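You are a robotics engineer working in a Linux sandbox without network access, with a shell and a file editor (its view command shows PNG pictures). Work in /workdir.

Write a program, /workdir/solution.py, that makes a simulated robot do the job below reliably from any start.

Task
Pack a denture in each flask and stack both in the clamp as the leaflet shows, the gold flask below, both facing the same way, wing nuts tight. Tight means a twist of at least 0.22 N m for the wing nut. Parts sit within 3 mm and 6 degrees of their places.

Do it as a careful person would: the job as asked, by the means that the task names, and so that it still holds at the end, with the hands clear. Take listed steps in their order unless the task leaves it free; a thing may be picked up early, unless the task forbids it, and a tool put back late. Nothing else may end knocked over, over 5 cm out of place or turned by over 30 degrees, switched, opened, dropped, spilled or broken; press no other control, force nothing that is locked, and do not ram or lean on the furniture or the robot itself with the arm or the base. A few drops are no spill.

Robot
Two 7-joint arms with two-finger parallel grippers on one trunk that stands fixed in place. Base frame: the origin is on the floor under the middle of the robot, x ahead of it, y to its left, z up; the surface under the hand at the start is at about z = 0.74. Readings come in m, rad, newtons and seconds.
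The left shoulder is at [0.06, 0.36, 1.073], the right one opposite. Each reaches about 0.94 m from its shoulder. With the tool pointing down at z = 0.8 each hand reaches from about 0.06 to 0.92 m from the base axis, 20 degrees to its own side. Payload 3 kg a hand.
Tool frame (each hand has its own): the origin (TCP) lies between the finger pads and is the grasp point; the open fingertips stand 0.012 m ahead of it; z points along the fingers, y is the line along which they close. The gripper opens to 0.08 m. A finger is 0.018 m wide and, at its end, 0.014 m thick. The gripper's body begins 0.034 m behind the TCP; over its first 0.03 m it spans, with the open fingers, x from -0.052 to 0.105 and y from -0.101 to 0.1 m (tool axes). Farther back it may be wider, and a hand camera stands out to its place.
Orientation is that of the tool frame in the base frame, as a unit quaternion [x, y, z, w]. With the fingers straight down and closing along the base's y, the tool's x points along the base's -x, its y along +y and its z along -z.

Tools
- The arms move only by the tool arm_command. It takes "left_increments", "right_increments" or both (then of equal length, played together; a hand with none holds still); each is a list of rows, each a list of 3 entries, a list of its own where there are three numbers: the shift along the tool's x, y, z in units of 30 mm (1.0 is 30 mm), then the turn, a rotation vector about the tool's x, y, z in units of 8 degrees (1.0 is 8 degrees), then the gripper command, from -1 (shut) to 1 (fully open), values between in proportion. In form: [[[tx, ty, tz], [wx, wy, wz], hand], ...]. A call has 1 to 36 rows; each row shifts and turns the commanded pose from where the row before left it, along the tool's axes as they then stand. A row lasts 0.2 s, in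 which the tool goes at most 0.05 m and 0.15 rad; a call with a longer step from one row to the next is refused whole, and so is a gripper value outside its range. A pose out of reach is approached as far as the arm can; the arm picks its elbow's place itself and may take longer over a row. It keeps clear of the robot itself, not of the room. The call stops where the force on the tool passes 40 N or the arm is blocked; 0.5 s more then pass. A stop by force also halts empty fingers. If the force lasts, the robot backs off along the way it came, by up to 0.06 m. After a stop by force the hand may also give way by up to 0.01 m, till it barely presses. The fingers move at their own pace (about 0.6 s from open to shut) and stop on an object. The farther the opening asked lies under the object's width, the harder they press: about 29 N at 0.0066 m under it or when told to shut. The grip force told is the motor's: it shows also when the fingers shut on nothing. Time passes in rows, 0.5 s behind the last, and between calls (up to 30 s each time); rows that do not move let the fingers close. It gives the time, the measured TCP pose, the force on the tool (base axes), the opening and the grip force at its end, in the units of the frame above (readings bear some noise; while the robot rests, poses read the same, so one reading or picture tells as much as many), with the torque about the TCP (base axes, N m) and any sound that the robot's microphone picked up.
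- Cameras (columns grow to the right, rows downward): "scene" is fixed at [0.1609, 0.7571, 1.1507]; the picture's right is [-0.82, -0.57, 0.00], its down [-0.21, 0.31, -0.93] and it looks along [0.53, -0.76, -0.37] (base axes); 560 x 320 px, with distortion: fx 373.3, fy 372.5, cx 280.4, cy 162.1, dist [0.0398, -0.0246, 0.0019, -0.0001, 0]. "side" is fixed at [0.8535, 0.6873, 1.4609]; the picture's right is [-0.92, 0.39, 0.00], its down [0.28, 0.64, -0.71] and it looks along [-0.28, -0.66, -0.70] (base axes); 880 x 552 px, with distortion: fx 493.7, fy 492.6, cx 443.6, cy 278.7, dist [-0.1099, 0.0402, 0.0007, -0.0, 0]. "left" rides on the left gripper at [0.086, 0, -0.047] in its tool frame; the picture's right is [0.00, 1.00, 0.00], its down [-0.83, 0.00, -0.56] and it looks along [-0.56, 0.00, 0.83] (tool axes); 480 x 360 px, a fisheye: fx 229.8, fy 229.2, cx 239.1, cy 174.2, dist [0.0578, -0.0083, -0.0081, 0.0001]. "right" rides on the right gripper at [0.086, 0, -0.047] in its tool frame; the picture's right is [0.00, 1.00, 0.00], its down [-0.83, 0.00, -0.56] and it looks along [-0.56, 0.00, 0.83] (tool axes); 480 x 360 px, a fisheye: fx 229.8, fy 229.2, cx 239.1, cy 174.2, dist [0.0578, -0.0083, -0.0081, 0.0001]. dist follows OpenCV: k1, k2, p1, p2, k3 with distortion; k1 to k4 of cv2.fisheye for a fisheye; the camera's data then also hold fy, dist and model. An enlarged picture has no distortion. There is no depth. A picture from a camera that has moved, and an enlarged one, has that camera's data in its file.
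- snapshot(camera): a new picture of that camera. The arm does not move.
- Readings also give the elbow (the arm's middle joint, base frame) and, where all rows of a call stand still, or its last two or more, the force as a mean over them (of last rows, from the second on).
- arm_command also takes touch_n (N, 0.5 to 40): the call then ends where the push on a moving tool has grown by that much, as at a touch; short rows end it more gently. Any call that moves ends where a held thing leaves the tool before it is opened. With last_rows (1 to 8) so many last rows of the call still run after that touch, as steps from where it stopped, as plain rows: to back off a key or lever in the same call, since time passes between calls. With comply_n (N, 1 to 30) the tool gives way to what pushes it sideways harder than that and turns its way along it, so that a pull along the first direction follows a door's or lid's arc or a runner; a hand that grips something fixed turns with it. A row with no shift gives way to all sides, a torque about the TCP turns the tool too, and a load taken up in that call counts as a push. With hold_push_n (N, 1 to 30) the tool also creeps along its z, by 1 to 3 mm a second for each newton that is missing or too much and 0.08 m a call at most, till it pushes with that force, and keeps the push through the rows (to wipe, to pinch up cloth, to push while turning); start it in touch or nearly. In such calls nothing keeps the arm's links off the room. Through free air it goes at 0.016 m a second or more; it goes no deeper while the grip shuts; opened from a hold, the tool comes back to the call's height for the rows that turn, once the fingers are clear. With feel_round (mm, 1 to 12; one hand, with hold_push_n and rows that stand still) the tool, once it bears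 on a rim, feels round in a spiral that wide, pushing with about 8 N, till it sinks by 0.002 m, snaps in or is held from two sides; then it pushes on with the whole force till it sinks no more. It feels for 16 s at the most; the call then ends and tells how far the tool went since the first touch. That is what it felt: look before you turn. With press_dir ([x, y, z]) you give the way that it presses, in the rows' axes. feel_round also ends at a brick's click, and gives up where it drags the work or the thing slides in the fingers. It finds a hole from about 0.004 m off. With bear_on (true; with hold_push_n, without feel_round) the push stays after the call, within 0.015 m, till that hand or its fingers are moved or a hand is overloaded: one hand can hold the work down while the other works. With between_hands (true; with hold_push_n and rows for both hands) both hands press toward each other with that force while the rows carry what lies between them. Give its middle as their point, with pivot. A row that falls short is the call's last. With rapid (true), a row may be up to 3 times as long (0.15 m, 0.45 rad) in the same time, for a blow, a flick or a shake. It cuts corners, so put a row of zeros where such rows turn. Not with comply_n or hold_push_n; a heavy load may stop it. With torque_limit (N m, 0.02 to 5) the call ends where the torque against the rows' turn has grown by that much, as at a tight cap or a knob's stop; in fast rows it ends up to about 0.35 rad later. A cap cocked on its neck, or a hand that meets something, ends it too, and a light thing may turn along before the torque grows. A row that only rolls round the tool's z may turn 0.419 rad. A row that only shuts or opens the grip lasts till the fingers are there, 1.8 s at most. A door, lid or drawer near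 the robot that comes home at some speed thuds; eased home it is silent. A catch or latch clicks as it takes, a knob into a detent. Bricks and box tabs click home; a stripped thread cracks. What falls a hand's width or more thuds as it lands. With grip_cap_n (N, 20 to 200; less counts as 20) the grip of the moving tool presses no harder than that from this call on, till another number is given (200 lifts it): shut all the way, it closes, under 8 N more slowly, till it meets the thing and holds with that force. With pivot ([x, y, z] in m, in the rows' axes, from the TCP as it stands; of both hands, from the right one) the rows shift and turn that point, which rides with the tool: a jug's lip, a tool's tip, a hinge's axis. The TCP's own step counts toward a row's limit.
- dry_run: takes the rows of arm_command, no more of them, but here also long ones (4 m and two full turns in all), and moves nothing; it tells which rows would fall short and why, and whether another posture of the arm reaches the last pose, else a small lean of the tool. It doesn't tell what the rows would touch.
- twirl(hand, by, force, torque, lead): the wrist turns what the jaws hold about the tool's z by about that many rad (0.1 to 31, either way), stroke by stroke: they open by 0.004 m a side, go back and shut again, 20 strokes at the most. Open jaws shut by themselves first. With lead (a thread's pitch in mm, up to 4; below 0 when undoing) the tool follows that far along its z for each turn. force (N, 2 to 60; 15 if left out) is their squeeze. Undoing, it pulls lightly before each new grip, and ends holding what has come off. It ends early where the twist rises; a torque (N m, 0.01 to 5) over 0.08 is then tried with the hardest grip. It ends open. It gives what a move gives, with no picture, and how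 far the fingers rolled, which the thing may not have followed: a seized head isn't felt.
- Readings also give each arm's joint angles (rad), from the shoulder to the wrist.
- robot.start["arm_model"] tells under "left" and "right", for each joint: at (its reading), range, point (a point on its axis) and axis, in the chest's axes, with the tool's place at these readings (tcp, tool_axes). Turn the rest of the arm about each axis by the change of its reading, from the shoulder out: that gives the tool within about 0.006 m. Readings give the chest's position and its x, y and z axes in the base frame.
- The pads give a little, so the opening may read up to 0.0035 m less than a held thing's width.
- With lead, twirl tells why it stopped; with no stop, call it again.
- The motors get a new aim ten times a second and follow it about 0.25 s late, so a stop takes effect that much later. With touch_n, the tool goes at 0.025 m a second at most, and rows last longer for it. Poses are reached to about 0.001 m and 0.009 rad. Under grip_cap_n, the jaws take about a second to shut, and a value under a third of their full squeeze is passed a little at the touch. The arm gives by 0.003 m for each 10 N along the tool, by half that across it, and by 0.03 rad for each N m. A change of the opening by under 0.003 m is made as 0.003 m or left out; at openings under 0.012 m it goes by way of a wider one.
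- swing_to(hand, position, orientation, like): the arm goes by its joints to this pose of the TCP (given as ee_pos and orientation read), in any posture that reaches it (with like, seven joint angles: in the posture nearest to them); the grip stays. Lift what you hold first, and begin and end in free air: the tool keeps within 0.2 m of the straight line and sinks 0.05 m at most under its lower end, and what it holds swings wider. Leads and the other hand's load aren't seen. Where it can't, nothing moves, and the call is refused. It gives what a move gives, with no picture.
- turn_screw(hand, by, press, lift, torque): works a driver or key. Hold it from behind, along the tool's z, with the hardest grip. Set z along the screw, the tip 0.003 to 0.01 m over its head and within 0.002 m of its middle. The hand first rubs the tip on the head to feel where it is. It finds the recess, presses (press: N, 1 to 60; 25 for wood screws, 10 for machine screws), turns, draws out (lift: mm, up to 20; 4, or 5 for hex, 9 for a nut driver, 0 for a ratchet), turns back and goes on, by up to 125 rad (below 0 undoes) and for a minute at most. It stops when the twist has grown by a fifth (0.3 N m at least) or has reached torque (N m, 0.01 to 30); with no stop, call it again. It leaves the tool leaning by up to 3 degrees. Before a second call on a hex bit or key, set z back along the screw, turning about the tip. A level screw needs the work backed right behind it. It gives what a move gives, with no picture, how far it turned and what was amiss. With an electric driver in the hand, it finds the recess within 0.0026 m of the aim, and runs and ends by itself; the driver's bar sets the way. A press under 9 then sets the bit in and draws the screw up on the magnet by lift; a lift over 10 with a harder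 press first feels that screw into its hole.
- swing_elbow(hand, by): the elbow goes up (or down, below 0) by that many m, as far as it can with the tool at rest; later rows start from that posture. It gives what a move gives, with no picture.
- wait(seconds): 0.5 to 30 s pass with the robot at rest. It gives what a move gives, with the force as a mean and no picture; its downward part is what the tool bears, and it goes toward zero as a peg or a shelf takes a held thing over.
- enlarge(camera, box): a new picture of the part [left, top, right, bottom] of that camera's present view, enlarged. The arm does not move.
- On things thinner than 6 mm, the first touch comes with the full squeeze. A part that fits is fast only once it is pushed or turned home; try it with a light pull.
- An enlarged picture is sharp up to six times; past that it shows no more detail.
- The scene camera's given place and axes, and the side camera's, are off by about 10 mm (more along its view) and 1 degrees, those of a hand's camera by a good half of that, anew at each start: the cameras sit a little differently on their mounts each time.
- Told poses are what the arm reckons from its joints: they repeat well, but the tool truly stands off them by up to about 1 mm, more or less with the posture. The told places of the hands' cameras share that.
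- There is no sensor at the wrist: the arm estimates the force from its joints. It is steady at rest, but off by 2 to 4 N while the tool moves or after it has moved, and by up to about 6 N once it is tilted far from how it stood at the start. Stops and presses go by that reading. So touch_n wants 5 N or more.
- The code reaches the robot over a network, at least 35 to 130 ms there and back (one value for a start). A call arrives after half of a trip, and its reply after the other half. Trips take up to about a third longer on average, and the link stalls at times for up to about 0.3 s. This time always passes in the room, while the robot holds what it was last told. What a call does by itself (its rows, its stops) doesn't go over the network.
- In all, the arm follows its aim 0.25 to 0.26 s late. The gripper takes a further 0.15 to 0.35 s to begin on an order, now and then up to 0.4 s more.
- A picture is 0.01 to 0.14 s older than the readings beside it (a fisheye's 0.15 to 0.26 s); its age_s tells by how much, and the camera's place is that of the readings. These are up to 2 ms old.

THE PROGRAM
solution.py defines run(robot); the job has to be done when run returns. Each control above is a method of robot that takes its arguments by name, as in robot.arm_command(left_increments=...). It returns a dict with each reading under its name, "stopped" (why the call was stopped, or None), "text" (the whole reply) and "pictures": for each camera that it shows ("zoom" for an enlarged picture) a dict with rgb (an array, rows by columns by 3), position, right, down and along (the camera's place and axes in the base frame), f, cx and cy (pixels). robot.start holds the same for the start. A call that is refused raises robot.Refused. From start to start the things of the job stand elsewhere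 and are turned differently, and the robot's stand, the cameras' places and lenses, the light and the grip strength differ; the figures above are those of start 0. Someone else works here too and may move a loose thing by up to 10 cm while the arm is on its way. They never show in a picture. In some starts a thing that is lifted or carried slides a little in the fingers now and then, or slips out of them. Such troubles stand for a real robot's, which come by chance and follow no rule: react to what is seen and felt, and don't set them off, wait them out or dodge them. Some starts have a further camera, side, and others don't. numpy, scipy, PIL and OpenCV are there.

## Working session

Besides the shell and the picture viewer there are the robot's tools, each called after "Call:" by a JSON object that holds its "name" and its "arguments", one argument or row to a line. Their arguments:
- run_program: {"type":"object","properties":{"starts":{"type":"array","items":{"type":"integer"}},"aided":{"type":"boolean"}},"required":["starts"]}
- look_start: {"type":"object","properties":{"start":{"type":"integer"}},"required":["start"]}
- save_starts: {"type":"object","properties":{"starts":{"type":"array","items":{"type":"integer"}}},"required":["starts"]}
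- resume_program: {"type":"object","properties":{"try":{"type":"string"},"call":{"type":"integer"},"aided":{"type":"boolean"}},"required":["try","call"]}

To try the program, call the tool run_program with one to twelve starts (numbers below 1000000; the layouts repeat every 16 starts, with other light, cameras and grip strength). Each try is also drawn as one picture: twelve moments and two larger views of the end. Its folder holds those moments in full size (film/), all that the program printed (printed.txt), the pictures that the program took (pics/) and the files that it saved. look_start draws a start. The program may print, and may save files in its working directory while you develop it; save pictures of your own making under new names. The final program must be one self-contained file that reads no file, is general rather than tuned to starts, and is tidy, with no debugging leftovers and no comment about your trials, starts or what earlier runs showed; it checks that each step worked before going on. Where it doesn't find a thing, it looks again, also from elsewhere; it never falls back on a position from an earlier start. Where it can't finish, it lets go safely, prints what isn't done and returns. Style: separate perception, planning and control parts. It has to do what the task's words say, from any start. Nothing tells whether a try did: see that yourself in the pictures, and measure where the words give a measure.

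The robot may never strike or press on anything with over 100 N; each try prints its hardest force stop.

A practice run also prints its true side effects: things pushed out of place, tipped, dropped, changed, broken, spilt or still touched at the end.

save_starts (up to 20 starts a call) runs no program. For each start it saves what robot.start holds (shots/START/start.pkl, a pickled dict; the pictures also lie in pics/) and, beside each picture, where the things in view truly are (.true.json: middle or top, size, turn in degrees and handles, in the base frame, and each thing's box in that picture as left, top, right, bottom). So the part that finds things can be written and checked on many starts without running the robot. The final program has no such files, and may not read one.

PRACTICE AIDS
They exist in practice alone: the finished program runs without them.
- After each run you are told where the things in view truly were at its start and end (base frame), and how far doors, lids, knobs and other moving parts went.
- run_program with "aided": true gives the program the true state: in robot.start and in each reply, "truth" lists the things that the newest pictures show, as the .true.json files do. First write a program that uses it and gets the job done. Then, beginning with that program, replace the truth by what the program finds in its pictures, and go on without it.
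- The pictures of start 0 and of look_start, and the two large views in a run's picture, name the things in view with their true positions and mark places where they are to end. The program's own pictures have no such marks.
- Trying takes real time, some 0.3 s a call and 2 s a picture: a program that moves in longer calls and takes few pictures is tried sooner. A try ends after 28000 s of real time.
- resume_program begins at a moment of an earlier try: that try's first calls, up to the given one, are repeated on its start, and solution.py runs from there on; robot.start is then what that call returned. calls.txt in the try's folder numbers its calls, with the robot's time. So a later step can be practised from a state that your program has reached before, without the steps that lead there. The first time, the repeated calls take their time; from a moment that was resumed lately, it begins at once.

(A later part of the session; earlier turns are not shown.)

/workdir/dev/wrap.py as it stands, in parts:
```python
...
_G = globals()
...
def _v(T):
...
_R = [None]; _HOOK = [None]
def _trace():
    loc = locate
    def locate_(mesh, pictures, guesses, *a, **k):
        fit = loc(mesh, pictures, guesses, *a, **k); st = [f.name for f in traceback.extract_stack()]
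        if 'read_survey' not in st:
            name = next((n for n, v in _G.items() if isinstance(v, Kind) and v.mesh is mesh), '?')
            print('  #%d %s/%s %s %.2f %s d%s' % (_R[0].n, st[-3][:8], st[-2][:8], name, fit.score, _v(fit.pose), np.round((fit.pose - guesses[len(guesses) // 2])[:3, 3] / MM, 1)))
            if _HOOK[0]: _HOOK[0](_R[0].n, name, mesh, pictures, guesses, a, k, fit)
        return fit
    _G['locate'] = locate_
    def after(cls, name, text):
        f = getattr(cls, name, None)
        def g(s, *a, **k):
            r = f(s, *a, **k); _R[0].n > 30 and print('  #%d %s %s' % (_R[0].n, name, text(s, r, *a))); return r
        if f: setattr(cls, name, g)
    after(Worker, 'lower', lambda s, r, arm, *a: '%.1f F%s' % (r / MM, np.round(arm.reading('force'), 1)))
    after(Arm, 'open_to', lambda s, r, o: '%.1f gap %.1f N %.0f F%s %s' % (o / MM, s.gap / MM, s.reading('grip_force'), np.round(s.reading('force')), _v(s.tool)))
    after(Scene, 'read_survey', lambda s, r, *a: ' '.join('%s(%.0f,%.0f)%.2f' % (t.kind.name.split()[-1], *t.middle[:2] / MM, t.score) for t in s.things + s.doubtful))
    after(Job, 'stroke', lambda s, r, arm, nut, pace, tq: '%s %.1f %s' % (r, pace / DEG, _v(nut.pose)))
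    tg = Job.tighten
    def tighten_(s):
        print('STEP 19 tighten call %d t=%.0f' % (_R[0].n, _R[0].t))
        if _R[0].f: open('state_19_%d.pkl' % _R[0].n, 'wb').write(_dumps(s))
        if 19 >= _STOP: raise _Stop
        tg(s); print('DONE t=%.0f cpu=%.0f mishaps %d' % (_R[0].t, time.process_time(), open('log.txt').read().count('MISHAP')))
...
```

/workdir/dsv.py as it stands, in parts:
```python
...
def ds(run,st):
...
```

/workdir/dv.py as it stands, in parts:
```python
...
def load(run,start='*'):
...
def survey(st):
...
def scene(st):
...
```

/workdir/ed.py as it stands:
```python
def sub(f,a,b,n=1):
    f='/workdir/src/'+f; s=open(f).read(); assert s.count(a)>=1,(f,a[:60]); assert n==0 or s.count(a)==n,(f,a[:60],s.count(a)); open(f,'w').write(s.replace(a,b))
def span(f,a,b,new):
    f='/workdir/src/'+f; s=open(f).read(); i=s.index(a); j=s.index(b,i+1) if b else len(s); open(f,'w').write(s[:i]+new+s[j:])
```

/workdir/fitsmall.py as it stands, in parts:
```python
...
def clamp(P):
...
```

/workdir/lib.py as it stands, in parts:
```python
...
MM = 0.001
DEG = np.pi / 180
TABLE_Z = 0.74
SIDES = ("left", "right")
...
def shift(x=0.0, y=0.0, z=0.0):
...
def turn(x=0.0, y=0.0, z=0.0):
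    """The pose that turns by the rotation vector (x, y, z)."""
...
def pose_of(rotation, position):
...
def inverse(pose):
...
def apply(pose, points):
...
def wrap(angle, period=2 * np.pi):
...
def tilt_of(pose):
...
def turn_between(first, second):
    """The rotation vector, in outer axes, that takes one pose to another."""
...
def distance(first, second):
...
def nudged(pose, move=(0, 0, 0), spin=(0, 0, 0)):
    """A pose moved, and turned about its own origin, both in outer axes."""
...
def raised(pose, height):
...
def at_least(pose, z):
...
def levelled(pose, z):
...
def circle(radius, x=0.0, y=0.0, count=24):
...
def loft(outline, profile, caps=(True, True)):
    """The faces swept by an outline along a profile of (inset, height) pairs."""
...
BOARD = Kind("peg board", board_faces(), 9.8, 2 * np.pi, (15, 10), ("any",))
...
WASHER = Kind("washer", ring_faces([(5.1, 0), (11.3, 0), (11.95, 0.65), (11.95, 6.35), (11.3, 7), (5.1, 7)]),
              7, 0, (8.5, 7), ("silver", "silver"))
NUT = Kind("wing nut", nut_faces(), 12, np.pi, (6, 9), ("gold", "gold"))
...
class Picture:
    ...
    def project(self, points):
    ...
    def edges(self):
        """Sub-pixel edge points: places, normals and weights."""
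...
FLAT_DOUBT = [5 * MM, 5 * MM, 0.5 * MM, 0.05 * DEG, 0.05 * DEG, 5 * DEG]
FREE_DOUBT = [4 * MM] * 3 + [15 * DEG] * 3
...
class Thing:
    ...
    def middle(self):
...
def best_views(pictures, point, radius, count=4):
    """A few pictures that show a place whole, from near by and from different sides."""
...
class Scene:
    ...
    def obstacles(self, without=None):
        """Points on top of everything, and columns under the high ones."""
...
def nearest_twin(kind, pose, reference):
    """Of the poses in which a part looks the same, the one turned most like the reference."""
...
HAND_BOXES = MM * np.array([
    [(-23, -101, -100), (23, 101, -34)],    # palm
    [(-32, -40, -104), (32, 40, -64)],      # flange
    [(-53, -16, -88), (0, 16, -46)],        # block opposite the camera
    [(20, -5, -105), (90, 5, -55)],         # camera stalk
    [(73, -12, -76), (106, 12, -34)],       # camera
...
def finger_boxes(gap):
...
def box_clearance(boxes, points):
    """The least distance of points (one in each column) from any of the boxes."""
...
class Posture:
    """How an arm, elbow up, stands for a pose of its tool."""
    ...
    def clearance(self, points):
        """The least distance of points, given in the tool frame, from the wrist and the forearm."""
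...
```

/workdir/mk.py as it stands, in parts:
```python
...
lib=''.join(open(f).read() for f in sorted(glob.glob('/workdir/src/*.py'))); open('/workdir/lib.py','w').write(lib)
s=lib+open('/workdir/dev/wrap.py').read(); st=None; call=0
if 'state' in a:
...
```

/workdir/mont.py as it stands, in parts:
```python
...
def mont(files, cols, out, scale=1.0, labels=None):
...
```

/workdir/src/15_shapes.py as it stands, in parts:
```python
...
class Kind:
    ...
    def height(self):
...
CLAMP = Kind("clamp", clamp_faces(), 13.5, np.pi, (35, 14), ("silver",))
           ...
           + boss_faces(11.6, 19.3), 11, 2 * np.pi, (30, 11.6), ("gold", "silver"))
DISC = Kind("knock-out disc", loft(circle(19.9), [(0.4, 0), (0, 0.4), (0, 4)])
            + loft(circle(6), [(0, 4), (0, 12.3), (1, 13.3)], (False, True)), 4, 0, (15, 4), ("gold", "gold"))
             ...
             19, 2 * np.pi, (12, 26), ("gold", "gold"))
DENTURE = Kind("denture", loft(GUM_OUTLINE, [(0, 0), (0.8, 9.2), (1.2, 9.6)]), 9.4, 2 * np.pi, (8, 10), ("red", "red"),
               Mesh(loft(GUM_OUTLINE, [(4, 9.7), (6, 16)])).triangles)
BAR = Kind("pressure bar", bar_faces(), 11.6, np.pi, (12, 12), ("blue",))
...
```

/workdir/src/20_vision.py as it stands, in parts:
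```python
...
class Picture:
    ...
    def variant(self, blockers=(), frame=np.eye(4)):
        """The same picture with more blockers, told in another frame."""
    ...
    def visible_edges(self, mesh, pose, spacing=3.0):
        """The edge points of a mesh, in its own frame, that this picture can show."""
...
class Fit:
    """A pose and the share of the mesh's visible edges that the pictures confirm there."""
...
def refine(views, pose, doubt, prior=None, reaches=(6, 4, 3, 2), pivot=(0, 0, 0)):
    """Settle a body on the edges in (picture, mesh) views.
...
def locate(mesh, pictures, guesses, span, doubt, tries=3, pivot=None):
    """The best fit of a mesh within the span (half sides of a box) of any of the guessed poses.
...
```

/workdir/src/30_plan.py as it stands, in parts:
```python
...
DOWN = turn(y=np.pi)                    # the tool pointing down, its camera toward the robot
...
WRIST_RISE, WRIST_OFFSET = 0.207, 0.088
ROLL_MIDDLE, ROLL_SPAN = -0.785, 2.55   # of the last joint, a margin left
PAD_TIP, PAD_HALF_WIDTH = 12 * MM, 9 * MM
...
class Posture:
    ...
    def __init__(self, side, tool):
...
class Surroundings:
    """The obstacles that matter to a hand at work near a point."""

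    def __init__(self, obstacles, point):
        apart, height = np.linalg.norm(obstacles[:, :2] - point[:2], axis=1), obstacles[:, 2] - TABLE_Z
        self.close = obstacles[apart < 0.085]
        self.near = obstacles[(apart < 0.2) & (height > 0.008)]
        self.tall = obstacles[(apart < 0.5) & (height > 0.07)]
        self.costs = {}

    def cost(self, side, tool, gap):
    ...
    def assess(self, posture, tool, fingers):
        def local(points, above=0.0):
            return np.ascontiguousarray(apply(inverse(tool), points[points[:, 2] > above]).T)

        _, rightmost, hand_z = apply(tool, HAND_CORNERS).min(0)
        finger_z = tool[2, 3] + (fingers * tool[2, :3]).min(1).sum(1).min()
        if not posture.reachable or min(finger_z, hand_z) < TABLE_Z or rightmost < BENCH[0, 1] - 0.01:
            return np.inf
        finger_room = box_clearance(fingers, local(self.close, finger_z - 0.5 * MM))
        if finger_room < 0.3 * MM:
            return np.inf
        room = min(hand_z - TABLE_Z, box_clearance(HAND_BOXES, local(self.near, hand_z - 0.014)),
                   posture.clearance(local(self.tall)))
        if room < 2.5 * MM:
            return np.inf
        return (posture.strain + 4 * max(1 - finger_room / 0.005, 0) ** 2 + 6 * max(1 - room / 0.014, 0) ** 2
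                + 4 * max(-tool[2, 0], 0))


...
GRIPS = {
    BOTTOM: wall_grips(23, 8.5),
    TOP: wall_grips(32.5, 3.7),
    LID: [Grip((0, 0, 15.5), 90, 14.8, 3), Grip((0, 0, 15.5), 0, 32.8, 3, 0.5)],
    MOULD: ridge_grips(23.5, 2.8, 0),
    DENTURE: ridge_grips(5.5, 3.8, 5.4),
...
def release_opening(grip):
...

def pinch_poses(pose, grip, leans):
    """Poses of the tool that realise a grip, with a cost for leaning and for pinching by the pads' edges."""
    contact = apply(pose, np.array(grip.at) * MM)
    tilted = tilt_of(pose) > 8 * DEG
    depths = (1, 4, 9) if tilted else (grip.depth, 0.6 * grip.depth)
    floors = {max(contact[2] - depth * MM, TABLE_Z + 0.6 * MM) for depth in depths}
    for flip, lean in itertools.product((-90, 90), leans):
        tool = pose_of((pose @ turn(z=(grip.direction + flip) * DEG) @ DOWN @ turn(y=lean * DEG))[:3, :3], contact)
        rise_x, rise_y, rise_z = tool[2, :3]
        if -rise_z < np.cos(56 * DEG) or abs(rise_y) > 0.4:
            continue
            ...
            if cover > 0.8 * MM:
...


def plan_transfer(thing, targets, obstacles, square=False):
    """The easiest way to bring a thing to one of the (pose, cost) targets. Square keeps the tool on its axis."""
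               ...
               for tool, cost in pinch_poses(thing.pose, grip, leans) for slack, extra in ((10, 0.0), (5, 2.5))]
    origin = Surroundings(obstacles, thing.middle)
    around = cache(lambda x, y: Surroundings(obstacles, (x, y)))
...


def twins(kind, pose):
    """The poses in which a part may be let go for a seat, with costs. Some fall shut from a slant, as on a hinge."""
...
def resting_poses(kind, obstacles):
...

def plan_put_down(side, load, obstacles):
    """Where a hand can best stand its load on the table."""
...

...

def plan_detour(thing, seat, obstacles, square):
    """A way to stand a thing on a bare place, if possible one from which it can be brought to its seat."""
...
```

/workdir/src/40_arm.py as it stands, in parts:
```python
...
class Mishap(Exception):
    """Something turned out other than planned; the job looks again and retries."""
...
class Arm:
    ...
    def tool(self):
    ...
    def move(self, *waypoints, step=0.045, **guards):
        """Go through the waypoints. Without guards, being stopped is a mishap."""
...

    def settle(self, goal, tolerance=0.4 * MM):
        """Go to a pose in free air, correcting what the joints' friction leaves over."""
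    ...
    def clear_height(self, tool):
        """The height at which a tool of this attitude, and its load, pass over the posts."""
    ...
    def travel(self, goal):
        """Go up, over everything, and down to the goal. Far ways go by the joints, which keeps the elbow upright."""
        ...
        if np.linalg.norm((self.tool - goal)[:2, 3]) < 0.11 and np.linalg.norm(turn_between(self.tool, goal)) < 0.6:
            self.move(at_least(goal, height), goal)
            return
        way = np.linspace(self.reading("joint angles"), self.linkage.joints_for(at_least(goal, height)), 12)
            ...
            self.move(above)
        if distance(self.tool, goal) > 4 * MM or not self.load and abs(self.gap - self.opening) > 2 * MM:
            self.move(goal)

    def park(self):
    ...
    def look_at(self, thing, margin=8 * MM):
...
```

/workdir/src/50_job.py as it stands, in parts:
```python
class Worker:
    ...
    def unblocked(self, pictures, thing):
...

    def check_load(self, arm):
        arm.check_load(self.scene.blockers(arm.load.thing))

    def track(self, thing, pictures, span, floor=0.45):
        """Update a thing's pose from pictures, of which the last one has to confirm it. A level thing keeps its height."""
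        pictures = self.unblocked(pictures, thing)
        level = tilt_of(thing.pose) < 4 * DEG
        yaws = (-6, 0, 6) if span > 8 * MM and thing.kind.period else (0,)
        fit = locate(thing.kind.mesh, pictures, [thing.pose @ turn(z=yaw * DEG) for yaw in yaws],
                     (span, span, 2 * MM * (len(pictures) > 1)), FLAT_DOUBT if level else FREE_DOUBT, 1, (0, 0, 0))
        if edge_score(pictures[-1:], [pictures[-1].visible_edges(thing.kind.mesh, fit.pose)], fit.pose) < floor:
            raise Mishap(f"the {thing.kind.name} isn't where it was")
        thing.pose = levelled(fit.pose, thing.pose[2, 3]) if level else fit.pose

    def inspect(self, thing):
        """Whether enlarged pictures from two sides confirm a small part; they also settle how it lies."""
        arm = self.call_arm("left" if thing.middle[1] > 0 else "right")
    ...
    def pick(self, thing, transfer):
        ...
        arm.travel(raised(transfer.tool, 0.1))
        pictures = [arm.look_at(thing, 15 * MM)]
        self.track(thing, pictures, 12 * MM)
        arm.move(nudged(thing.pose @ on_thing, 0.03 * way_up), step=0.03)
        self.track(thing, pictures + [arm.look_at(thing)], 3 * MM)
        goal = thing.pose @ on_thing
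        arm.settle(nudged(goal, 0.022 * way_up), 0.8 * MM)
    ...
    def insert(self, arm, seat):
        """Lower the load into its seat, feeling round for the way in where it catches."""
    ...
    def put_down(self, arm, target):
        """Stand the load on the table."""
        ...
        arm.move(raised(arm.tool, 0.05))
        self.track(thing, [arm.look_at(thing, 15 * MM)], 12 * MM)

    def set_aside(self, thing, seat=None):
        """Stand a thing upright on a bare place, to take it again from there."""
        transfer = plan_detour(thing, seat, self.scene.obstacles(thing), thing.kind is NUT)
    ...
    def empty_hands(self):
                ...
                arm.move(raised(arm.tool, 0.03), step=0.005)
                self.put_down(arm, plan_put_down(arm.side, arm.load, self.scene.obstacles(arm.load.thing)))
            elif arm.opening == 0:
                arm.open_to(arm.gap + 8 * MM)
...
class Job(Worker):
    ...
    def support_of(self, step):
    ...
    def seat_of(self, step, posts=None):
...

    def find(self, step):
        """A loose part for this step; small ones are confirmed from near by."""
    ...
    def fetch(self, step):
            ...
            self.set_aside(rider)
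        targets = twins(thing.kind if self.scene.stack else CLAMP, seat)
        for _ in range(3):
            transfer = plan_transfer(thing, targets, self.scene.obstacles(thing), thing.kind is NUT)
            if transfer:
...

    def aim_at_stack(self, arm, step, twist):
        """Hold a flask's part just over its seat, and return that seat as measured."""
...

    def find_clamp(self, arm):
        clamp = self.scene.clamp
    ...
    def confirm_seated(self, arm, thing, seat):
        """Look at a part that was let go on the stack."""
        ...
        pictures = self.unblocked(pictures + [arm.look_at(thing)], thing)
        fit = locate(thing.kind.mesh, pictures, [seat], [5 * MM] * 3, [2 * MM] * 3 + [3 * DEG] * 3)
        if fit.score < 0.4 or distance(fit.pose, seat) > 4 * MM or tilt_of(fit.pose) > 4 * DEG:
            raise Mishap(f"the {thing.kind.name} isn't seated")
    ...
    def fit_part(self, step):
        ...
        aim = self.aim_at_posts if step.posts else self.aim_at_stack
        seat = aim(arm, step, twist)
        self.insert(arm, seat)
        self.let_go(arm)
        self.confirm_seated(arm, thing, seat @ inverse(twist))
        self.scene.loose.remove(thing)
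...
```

View /workdir/tmp/m.png

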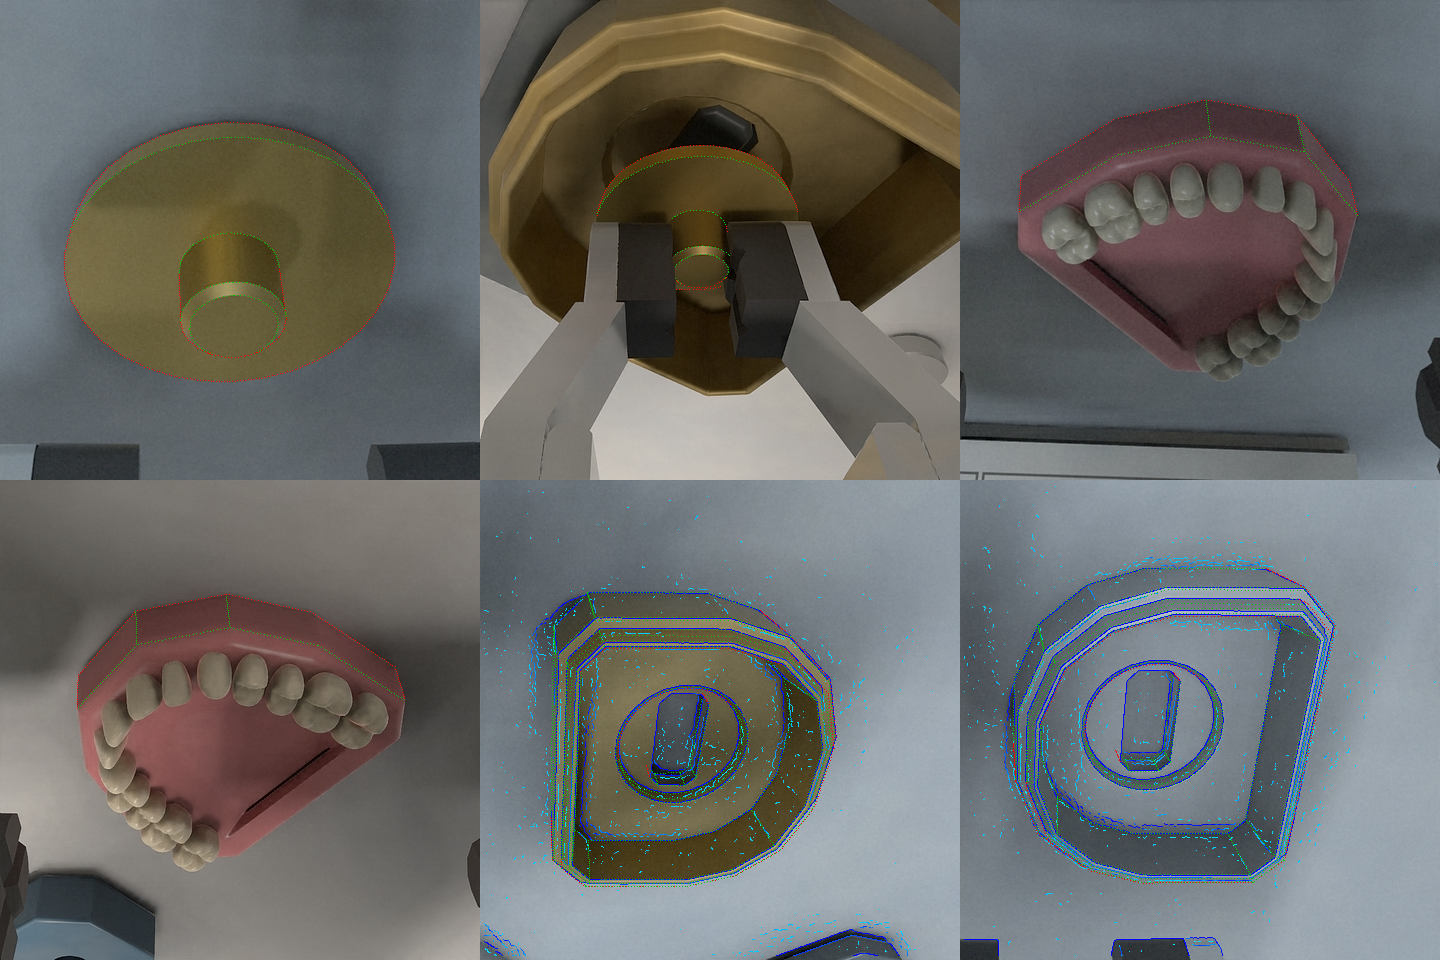

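```bash
cd /workdir && python - <<'E'
from ed import *
sub('15_shapes.py','loft(circle(19.9), [(0.4, 0), (0, 0.4), (0, 4)])','loft(circle(20, count=32), [(0.45, 0.55), (0, 4)])')
sub('15_shapes.py','[(0, 0), (0.8, 9.2), (1.2, 9.6)]), 9.4,','[(0, 0), (0.8, 9)]), 9,')
sub('15_shapes.py','[(4, 9.7), (6, 16)]','[(4, 9.1), (6, 16)]')
s=open('src/20_vision.py').read().rstrip()+'''


def polish(mesh, pictures, pose):
    """Fit each picture by itself, keeping the attitude: the cameras' places are known to a millimetre only."""
    fits = [refine([(picture, mesh)], pose, [0.5 * MM] * 3 + [0.02 * DEG] * 3, None, (8, 5, 3, 2)) for picture in pictures]
    weights = [len(picture.visible_edges(mesh, pose)[0]) + 0.1 for picture in pictures]
    return Fit(pose_of(pose[:3, :3], np.average([fit.pose[:3, 3] for fit in fits], 0, weights)),
               np.average([fit.score for fit in fits], 0, weights))


def plainest(fits, margin=0.05):
    """The best of fits that assume more and more; each has to beat those before it by the margin."""
    return max(enumerate(fits), key=lambda entry: entry[1].score - margin * entry[0])[1]


'''
open('src/20_vision.py','w').write(s)
span('40_arm.py','    def check_load',None,'''    def check_load(self, blockers):
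        """Measure how the load sits in the fingers."""
        kind, believed = self.load.thing.kind, self.load.pose
        pinch = apply(believed, np.array(self.load.grip.at) * MM)

        def look(margin):
            picture = self.look_at(self.load.thing, margin)
            return picture.variant(blockers, picture.pose @ inverse(self.mount))

        def search(picture, sags, span, play):
            guesses = [shift(*pinch) @ turn(x * DEG, y * DEG) @ shift(*-pinch) @ believed for x, y in sags]
            return locate(kind.mesh, [picture], guesses, (span, 2 * MM, span),
                          [span / 8, 0.3 * MM, span / 5, play, play, 2 * DEG], 4, np.array(self.load.grip.at) * MM)

        close = look(7 * MM)
        fits = [search(close, [(0, 0)], 3 * MM, play) for play in (0.02 * DEG, 3 * DEG)]
        if plainest(fits).score < 0.55:
            wide = look(18 * MM)
            fits += [search(wide, [(0, 0)], 12 * MM, 0.5 * DEG),
                     search(wide, itertools.product(range(-21, 22, 7), range(-42, 43, 7)), 12 * MM, 4 * DEG)]
        fit = plainest(fits)
        if fit.score < 0.35:
            raise Mishap(f"the {kind.name} can't be made out in the fingers")
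        self.load.pose = nearest_twin(kind, fit.pose, believed)
        self.load.thing.pose = self.tool @ self.load.pose


''')
sub('40_arm.py','    def settle(','''    def creep(self, *waypoints):
        """Go slowly where there is little room, and stop at a touch."""
        if self.move(*waypoints, step=0.01, touch_n=14):
            raise Mishap(f"something is in the way of the {self.side} hand")

    def settle(''')
sub('40_arm.py','            self.move(at_least(goal, height), goal)\n','            self.move(at_least(goal, height), goal, step=0.025)\n')
sub('40_arm.py','''> 2 * MM:
            self.move(goal)
''','''> 2 * MM:
            self.move(goal, step=0.02)
''')
span('50_job.py','    def track(','    def inspect','''    def track(self, thing, pictures, span, floor=0.45):
        """Update a thing's pose from pictures. A level thing keeps its height."""
        pictures = self.unblocked(pictures, thing)
        level = tilt_of(thing.pose) < 4 * DEG
        yaws = (0, -6, 6) if span > 8 * MM and thing.kind.period else (0,)
        fit = locate(thing.kind.mesh, pictures, [thing.pose @ turn(z=yaw * DEG) for yaw in yaws],
                     (span, span, 2 * MM * (len(pictures) > 1)), FLAT_DOUBT if level else FREE_DOUBT, 2, (0, 0, 0))
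        fit = plainest([polish(thing.kind.mesh, pictures, pose) for pose in (fit.pose, thing.pose)])
        if fit.score < floor:
            raise Mishap(f"the {thing.kind.name} isn't where it was")
        thing.pose = levelled(fit.pose, thing.pose[2, 3]) if level else fit.pose

''')
sub('50_job.py','''        pictures = [arm.look_at(thing, 15 * MM)]
        self.track(thing, pictures, 12 * MM)
        arm.move(nudged(thing.pose @ on_thing, 0.03 * way_up), step=0.03)
        self.track(thing, pictures + [arm.look_at(thing)], 3 * MM)
''','''        self.track(thing, [arm.look_at(thing, 15 * MM)], 12 * MM)
        arm.move(nudged(thing.pose @ on_thing, 0.03 * way_up), step=0.015)
        self.track(thing, [arm.look_at(thing)], 4 * MM)
''')
span('50_job.py','    def aim_at_stack(','    def find_clamp','''    def choose_release(self, arm, seat):
        """The pose in which to let the load go for its seat, given how it sits in the fingers."""
        thing = arm.load.thing
        target = plan_release(arm.side, arm.load, self.targets(thing, seat), self.scene.obstacles(thing))
        if target is None:
            raise Mishap(f"the {thing.kind.name} sits badly in the fingers")
        return target

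    def aim_at_stack(self, arm, step, twist):
        """Hold a flask's part just over its seat, and return the pose in which to let it go."""
        support = self.support_of(step)

        def hover(height):
            return raised(self.seat_of(step) @ twist @ inverse(arm.load.pose), height)

        arm.travel(at_least(hover(0), arm.clear_height(hover(0))))
        self.check_load(arm)
        self.find_clamp(arm)
        pictures = [arm.look_at(support)]
        twist = inverse(self.seat_of(step)) @ self.choose_release(arm, self.seat_of(step))
        arm.move(at_least(hover(0), arm.tool[2, 3]))
        arm.creep(hover((step.entry + 55) * MM))
        self.track(support, pictures + [arm.look_at(support)], 5 * MM, 0.33)
        arm.creep(hover((step.entry + 10) * MM))
        self.check_load(arm)
        arm.creep(hover((step.entry + 5) * MM))
        arm.settle(hover((step.entry + 3) * MM))
        return self.seat_of(step) @ twist

''')
sub('50_job.py','''        targets = twins(thing.kind if self.scene.stack else CLAMP, seat)
''','')
sub('50_job.py','plan_transfer(thing, targets, self','plan_transfer(thing, self.targets(thing, seat), self')
sub('50_job.py','    def find(self','''    def targets(self, thing, seat):
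        """The first flask may face either way."""
        return twins(thing.kind if self.scene.stack else CLAMP, seat)

    def find(self''')
sub('50_job.py','''        fit = locate(thing.kind.mesh, pictures, [seat], [5 * MM] * 3, [2 * MM] * 3 + [3 * DEG] * 3)
''','''        fits = [locate(thing.kind.mesh, pictures, [seat], [4 * MM] * 3, doubt) for doubt in (FLAT_DOUBT, FREE_DOUBT)]
        fit = plainest([polish(thing.kind.mesh, pictures, fit.pose) for fit in fits], 0.08)
''')
sub('50_job.py','self.confirm_seated(arm, thing, seat @ inverse(twist))','''flat = target if step.posts else nearest_twin(CLAMP, self.seat_of(step), target)
        self.confirm_seated(arm, thing, flat)''')
sub('50_job.py','''        seat = aim(arm, step, twist)
        self.insert(arm, seat)''','''        target = aim(arm, step, twist)
        self.insert(arm, target)''')
sub('50_job.py','''                self.put_down(arm, plan_put_down(arm.side, arm.load, self.scene.obstacles(arm.load.thing)))
''','''                obstacles = self.scene.obstacles(arm.load.thing)
                places = resting_poses(arm.load.thing.kind, obstacles)
                place = plan_release(arm.side, arm.load, places, obstacles)
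                self.put_down(arm, places[0][0] if place is None else place)
''')
span('30_plan.py','def plan_put_down','def plan_detour','''def plan_release(side, load, targets, obstacles):
    """The best of the (pose, cost) targets for a load already in hand, or None."""
    around = cache(lambda x, y: Surroundings(obstacles, (x, y), margin=0))
    costs = [cost + 3 * np.linalg.norm(turn_between(load.thing.pose, pose))
             + around(*pose[:2, 3]).cost(side, pose @ inverse(load.pose), release_opening(load.grip))
             for pose, cost in targets]
    return targets[np.argmin(costs)][0] if min(costs) < np.inf else None


''')
sub('30_plan.py','def __init__(self, obstacles, point):','def __init__(self, obstacles, point, margin=2.5 * MM):')
sub('30_plan.py','        self.costs = {}\n','        self.margin, self.costs = margin, {}\n')
sub('30_plan.py','min(finger_z, hand_z) < TABLE_Z or','min(finger_z, hand_z) < TABLE_Z + self.margin - 2.5 * MM \\\n                or')
sub('30_plan.py','finger_room < 0.3 * MM','finger_room < self.margin - 2.2 * MM')
sub('30_plan.py','if room < 2.5 * MM','if room < self.margin')
w=open('dev/wrap.py').read()
w=w.replace("    _G['locate'] = locate_\n","""    _G['locate'] = locate_
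    pl = plainest
    def plainest_(fits, *a):
        fit = pl(fits, *a); st = [f.name for f in traceback.extract_stack()]
        if 'read_survey' not in st: print('  #%d => %s %s %s' % (_R[0].n, st[-2][:8], ' '.join('%.2f%s' % (f.score, '*' * (f is fit)) for f in fits), _v(fit.pose)))
        return fit
    _G['plainest'] = plainest_
""")
open('dev/wrap.py','w').write(w)
E
python mk.py; export OMP_NUM_THREADS=1; cat > t7.py <<'E'
from dsv import *
for st in (0,4,5,7):
  o=[];o2=[];o3=[]
  for e in ds('024',st):
    m=e['kind'].mesh; P=e['pics']
    if 'confirm' in e['who']:
        F=[polish(m,P,locate(m,P,e['g'],[4*MM]*3,d).pose) for d in (FLAT_DOUBT,FREE_DOUBT)]
        o.append('%s %.2f %.2f d%.1f t%.0f'%(e['name'][:3],F[0].score,F[1].score,distance(F[0].pose,e['g'][0])*1000,tilt_of(F[1].pose)/DEG))
    if e['who']=='pick/track' and len(P)==2 or e['who']=='aim_at_s/track' and len(P)==2:
        pk='pick' in e['who']; P=P[pk:]; f=locate(m,P,e['g'],(4*MM,4*MM,0),e['a'][1],2,(0,0,0)); F=[polish(m,P,q) for q in (f.pose,e['g'][0])]
        (o2 if pk else o3).append('%s %.0f/%.0f'%(e['name'][:3],F[0].score*100,F[1].score*100))
  print(st,'; '.join(o)); print('   pick',' '.join(o2)); print('   aim',' '.join(o3))
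E
python t7.py
```

```text
0 BOT 0.63 0.59 d0.7 t1; DIS 0.94 0.94 d0.9 t0; MOU 0.90 0.88 d1.4 t2; DEN 0.82 0.81 d0.8 t1; TOP 0.84 0.84 d0.9 t0; LID 0.78 0.77 d1.3 t0; BOT 0.67 0.67 d0.7 t1; DIS 0.91 0.61 d0.7 t3
   pick BOT 60/60 BOT 61/62 DIS 91/31 MOU 89/89 MOU 90/90 DEN 83/83 DEN 83/84 TOP 87/87 LID 89/89 LID 89/89 BOT 65/64 DIS 92/24
   aim CLA 74/75 BOT 70/70 BOT 71/69 MOU 89/64 BOT 68/68 TOP 82/82 LID 72/72 BOT 73/72
4 BOT 0.63 0.57 d1.2 t1; DIS 0.88 0.90 d0.9 t1; MOU 0.90 0.90 d0.6 t1; DEN 0.67 0.67 d1.3 t1
   pick BOT 70/70 DIS 83/24 DIS 84/26 MOU 86/86 DEN 73/75 TOP 81/81 TOP 82/81
   aim CLA 72/72 BOT 72/72 BOT 67/69 MOU 88/88
5 BOT 0.65 0.64 d0.3 t1; DIS 0.95 0.95 d1.1 t0; MOU 0.93 0.86 d0.8 t1; DEN 0.77 0.76 d0.3 t1; TOP 0.84 0.77 d0.6 t1; LID 0.82 0.80 d0.7 t1; BOT 0.65 0.64 d1.4 t1; DIS 0.84 0.75 d1.4 t1; MOU 0.90 0.90 d0.5 t1; DEN 0.78 0.49 d0.6 t9
   pick BOT 62/62 DIS 92/27 DIS 86/86 DIS 93/93 MOU 85/85 DEN 80/79 DEN 85/82 DEN 81/81 TOP 83/87 TOP 79/79 LID 89/89 BOT 57/59 WAS 92/84 WAS 91/12 DIS 94/94 MOU 91/92 DEN 86/79
   aim CLA 75/69 BOT 69/69 BOT 74/75 BOT 66/67 MOU 80/37 BOT 57/49 BOT 69/46 TOP 77/78 LID 53/57 BOT 69/71 BOT 73/65 MOU 91/92
7 BOT 0.67 0.66 d0.4 t1; DIS 0.94 0.94 d0.7 t0; MOU 0.92 0.92 d0.7 t0; DEN 0.72 0.75 d1.8 t2
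   pick BOT 69/68 DIS 96/96 MOU 86/85 DEN 86/86 DEN 88/87 DEN 86/86
   aim CLA 70/67 BOT 74/75 BOT 58/68 MOU 89/90 MOU 60/59
```

```bash
cd /workdir
python - <<'E'
from ed import *
span('30_plan.py','def pinch_poses','    origin = Surroundings','''def pinch_poses(pose, grip, leans, offsets):
    """Poses of the tool that realise a grip, with a cost for leaning and for pinching by the pads' edges."""
    contact = apply(pose, np.array(grip.at) * MM)
    tilted = tilt_of(pose) > 8 * DEG
    depths = (1, 4, 9) if tilted else (grip.depth, 0.6 * grip.depth)
    floors = {max(contact[2] - depth * MM, TABLE_Z + 0.6 * MM) for depth in depths}
    for flip, lean in itertools.product((-90, 90), leans):
        tool = pose_of((pose @ turn(z=(grip.direction + flip) * DEG) @ DOWN @ turn(y=lean * DEG))[:3, :3], contact)
        rise_x, rise_y, rise_z = tool[2, :3]
        if -rise_z < np.cos(61 * DEG) or abs(rise_y) > 0.4:
            continue
        for floor, aside in itertools.product(floors, np.array(offsets) * MM):
            room = contact[2] - floor - (PAD_HALF_WIDTH - aside) * abs(rise_x) - (grip.width / 2 + 18) * MM * abs(rise_y)
            cover = min(room / -rise_z + 1.5 * MM * abs(rise_x), 9 * MM)
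            if cover > 0.8 * MM:
                cost = min((lean / 25) ** 2, 5) + 3 * (1 + rise_z) + 8 * abs(rise_y) * tilted + abs(aside) * 100 + 3 * MM / cover
                yield tool @ shift(aside * np.copysign(1, rise_x), 0, cover - PAD_TIP), cost


def plan_transfer(thing, targets, obstacles, square=False):
    """The easiest way to bring a thing to one of the (pose, cost) targets. Square keeps the tool on its axis."""
    grips = GRIPS[thing.kind]
    if not thing.kind.period and tilt_of(thing.pose) > 4 * DEG:
        thing.pose = thing.pose @ turn(z=np.arctan2(thing.pose[2, 1], thing.pose[2, 0]))
    if square:
        return best_transfer(thing, targets, obstacles, grips[:1], (0,), (0,))
    return (best_transfer(thing, targets, obstacles, grips, (0, -10, 10, -22, 22, -35, 35), (0, 3.5))
            or best_transfer(thing, targets, obstacles, grips, range(-180, 180, 5), (0, -3.5, 3.5, -6.5, 6.5)))


def best_transfer(thing, targets, obstacles, grips, leans, offsets):
    choices = [(grip.cost + cost + extra, grip, tool, max(grip.width + slack, 14) * MM) for grip in grips
               for tool, cost in pinch_poses(thing.pose, grip, leans, offsets) for slack, extra in ((10, 0.0), (5, 2.5))]
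''')
sub('30_plan.py','-0.785, 2.55','-0.785, 2.7 ')
E
python mk.py; export OMP_NUM_THREADS=1; (python t5.py 1 6 7 2 4 5 > tmp/a.txt & python t5.py 13 15 8 11 > tmp/b.txt; wait); cat tmp/a.txt tmp/b.txt
```

```text
1 3s lid(657,293):l8/0 bar(697,15):l16/35 was(744,-26):r12/18 nut(571,-121):Dr2/10>r1/0 nut(668,-123):Dr6/22>l1/0
6 4s dis(658,-367):r6/0 bar(701,66):l16/35 was(796,-24):DNONE>NONE
7 3s lid(676,278):l6/0 bar(701,-21):r14/35 was(804,102):DNONE>NONE nut(774,-18):Dr4/5>r1/0
2 4s dis(769,287):Rl2/0 l3/0 bar(696,65):l11/22 spr(912,-189):r8/50 nut(636,60):Dr3/22>l2/0 nut(751,101):Dl3/0>l2/0
4 2s dis(772,-189):Rr5/9 r3/0 bar(704,51):r17/35 nut(774,-56):Dr7/22>l1/0
5 2s dis(809,-301):Rr7/6 r2/0 bar(692,-58):r16/35 nut(686,47):Dl5/35>r1/0
13 15s den(798,157):Dl4/5>l2/0 bar(746,16):l21/50 spr(845,18):DNONE>NONE spr(853,82):DNONE>NONE was(793,81):l12/13 nut(790,-83):DNONE>NONE
15 4s dis(842,223):l6/10 den(816,-197):r6/0 bar(756,14):r16/35 spr(855,-50):r9/35 was(855,-6):DNONE>NONE nut(853,131):DNONE>NONE
8 3s dis(723,-355):r7/35 den(826,160):l9/5 dis(827,234):Rl5/12 l3/0 den(846,-193):r12/10 bar(733,-32):r15/35 nut(783,91):Dl6/35>l1/0
11 4s dis(571,-82):r8/22 bar(653,54):l14/22 nut(797,-125):Dr3/22>r1/0 nut(814,97):Dl6/35>r1/0
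```

```bash
cd /workdir && export OMP_NUM_THREADS=1; cat > t8.py <<'E'
from dv import *
import collections
from mont import mont
ims=[]
for st,x,y in ((6,796,-24),(7,804,102),(15,855,-6),(15,853,131),(13,845,18),(13,853,82),(13,790,-83)):
    sc=scene(st); th=min((t for t in sc.loose if t.kind.small),key=lambda t:np.hypot(*(t.middle[:2]*1000-(x,y))))
    sc.loose=[t for t in sc.loose if t.kind is BOARD or t.kind is NUT or t.kind is WASHER]; ob=sc.obstacles(th); S=Surroundings(ob,th.middle); C=collections.Counter(); best=[]
    if not th.kind.period: th.pose=th.pose@turn(z=np.arctan2(th.pose[2,1],th.pose[2,0]))
    for g in GRIPS[th.kind]:
      for tool,c in pinch_poses(th.pose,g,range(-180,180,5),(0,-6.5,6.5)):
        for side in SIDES:
            P=Posture(side,tool); F=finger_boxes((g.width+5)*MM); L=lambda p:np.ascontiguousarray(apply(inverse(tool),p).T)
            if not P.reachable: C['reach']+=1; continue
            r=[box_clearance(F,L(S.close)),box_clearance(HAND_BOXES,L(S.near))-.002,P.clearance(L(S.tall))-.002]; C[''.join(n for n,v in zip('FHL',r) if v<.0003)]+=1
            best.append((min(r),side,np.round(np.array(r)*1000,1).tolist(),np.round(tool[:3,2],2).tolist()))
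    bd=next(t for t in sc.loose if t.kind is BOARD)
    print(st,th.kind.name,'mid',(th.middle*1000).round(),'axis',th.pose[:3,2].round(2),'onboard',(apply(inverse(bd.pose),th.middle)*1000).round(),'clamp',(sc.clamp.pose[:2,3]*1000).round(),dict(C),max(best)[1:] if best else '')
    p=best_views(survey(st),th.middle,.03,1)[0]; u,v=p.project(th.middle).astype(int); ims.append(cv2.resize(cv2.getRectSubPix(p.rgb[:,:,::-1].copy(),(160,160),(int(u),int(v))),(320,320),interpolation=cv2.INTER_CUBIC))
mont(ims,4,'tmp/m.png',1)
E
python t8.py
```

```text
6 washer mid [796. -24. 749.] axis [-0.01 -0.6   0.8 ] onboard [88. 11. 11.] clamp [591.  75.] {'reach': 592, 'H': 82, 'FH': 34, 'HL': 10, 'FHL': 6} ('left', [-0.4, -8.2, -6.6], [0.21, -0.3, -0.93])
7 washer mid [804. 102. 749.] axis [-0.18  0.6   0.78] onboard [-87.  20.  10.] clamp [599.  12.] {'FH': 130, 'reach': 590, 'H': 8, 'FHL': 17, 'HL': 3} ('left', [0.4, -11.1, 6.6], [0.18, -0.21, -0.96])
15 washer mid [855.  -6. 753.] axis [0. 0. 1.] onboard [22. 20. 14.] clamp [649.  23.] {'reach': 2714, 'L': 60, 'HL': 6, 'H': 4} ('right', [1.0, -10.0, 23.9], [0.46, 0.68, -0.57])
15 wing nut mid [853. 131. 752.] axis [ 0.11 -0.01  0.99] onboard [-115.   18.   13.] clamp [649.  23.] {'reach': 380, 'L': 40} ('left', [2.3, 0.8, -0.2], [0.85, -0.01, -0.52])
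13 spring mid [845.  18. 763.] axis [0. 0. 1.] onboard [-3. 11. 24.] clamp [650.  23.] {'reach': 4828, 'L': 278, 'HL': 78} ('left', [6.3, 2.7, -2.3], [0.25, -0.43, -0.87])
13 spring mid [853.  82. 763.] axis [-0.  0.  1.] onboard [-67.  18.  24.] clamp [650.  23.] {'reach': 4809, 'L': 286, 'HL': 1, 'H': 77, '': 11} ('left', [6.9, 3.8, 4.4], [0.21, -0.27, -0.94])
13 wing nut mid [790. -83. 751.] axis [-0.39 -0.89 -0.25] onboard [ 98. -45.  13.] clamp [650.  23.] {'reach': 259, 'FHL': 21, 'FH': 20, 'F': 16, 'HL': 4} ('right', [-0.5, 1.6, 32.1], [0.29, 0.77, -0.58])
```

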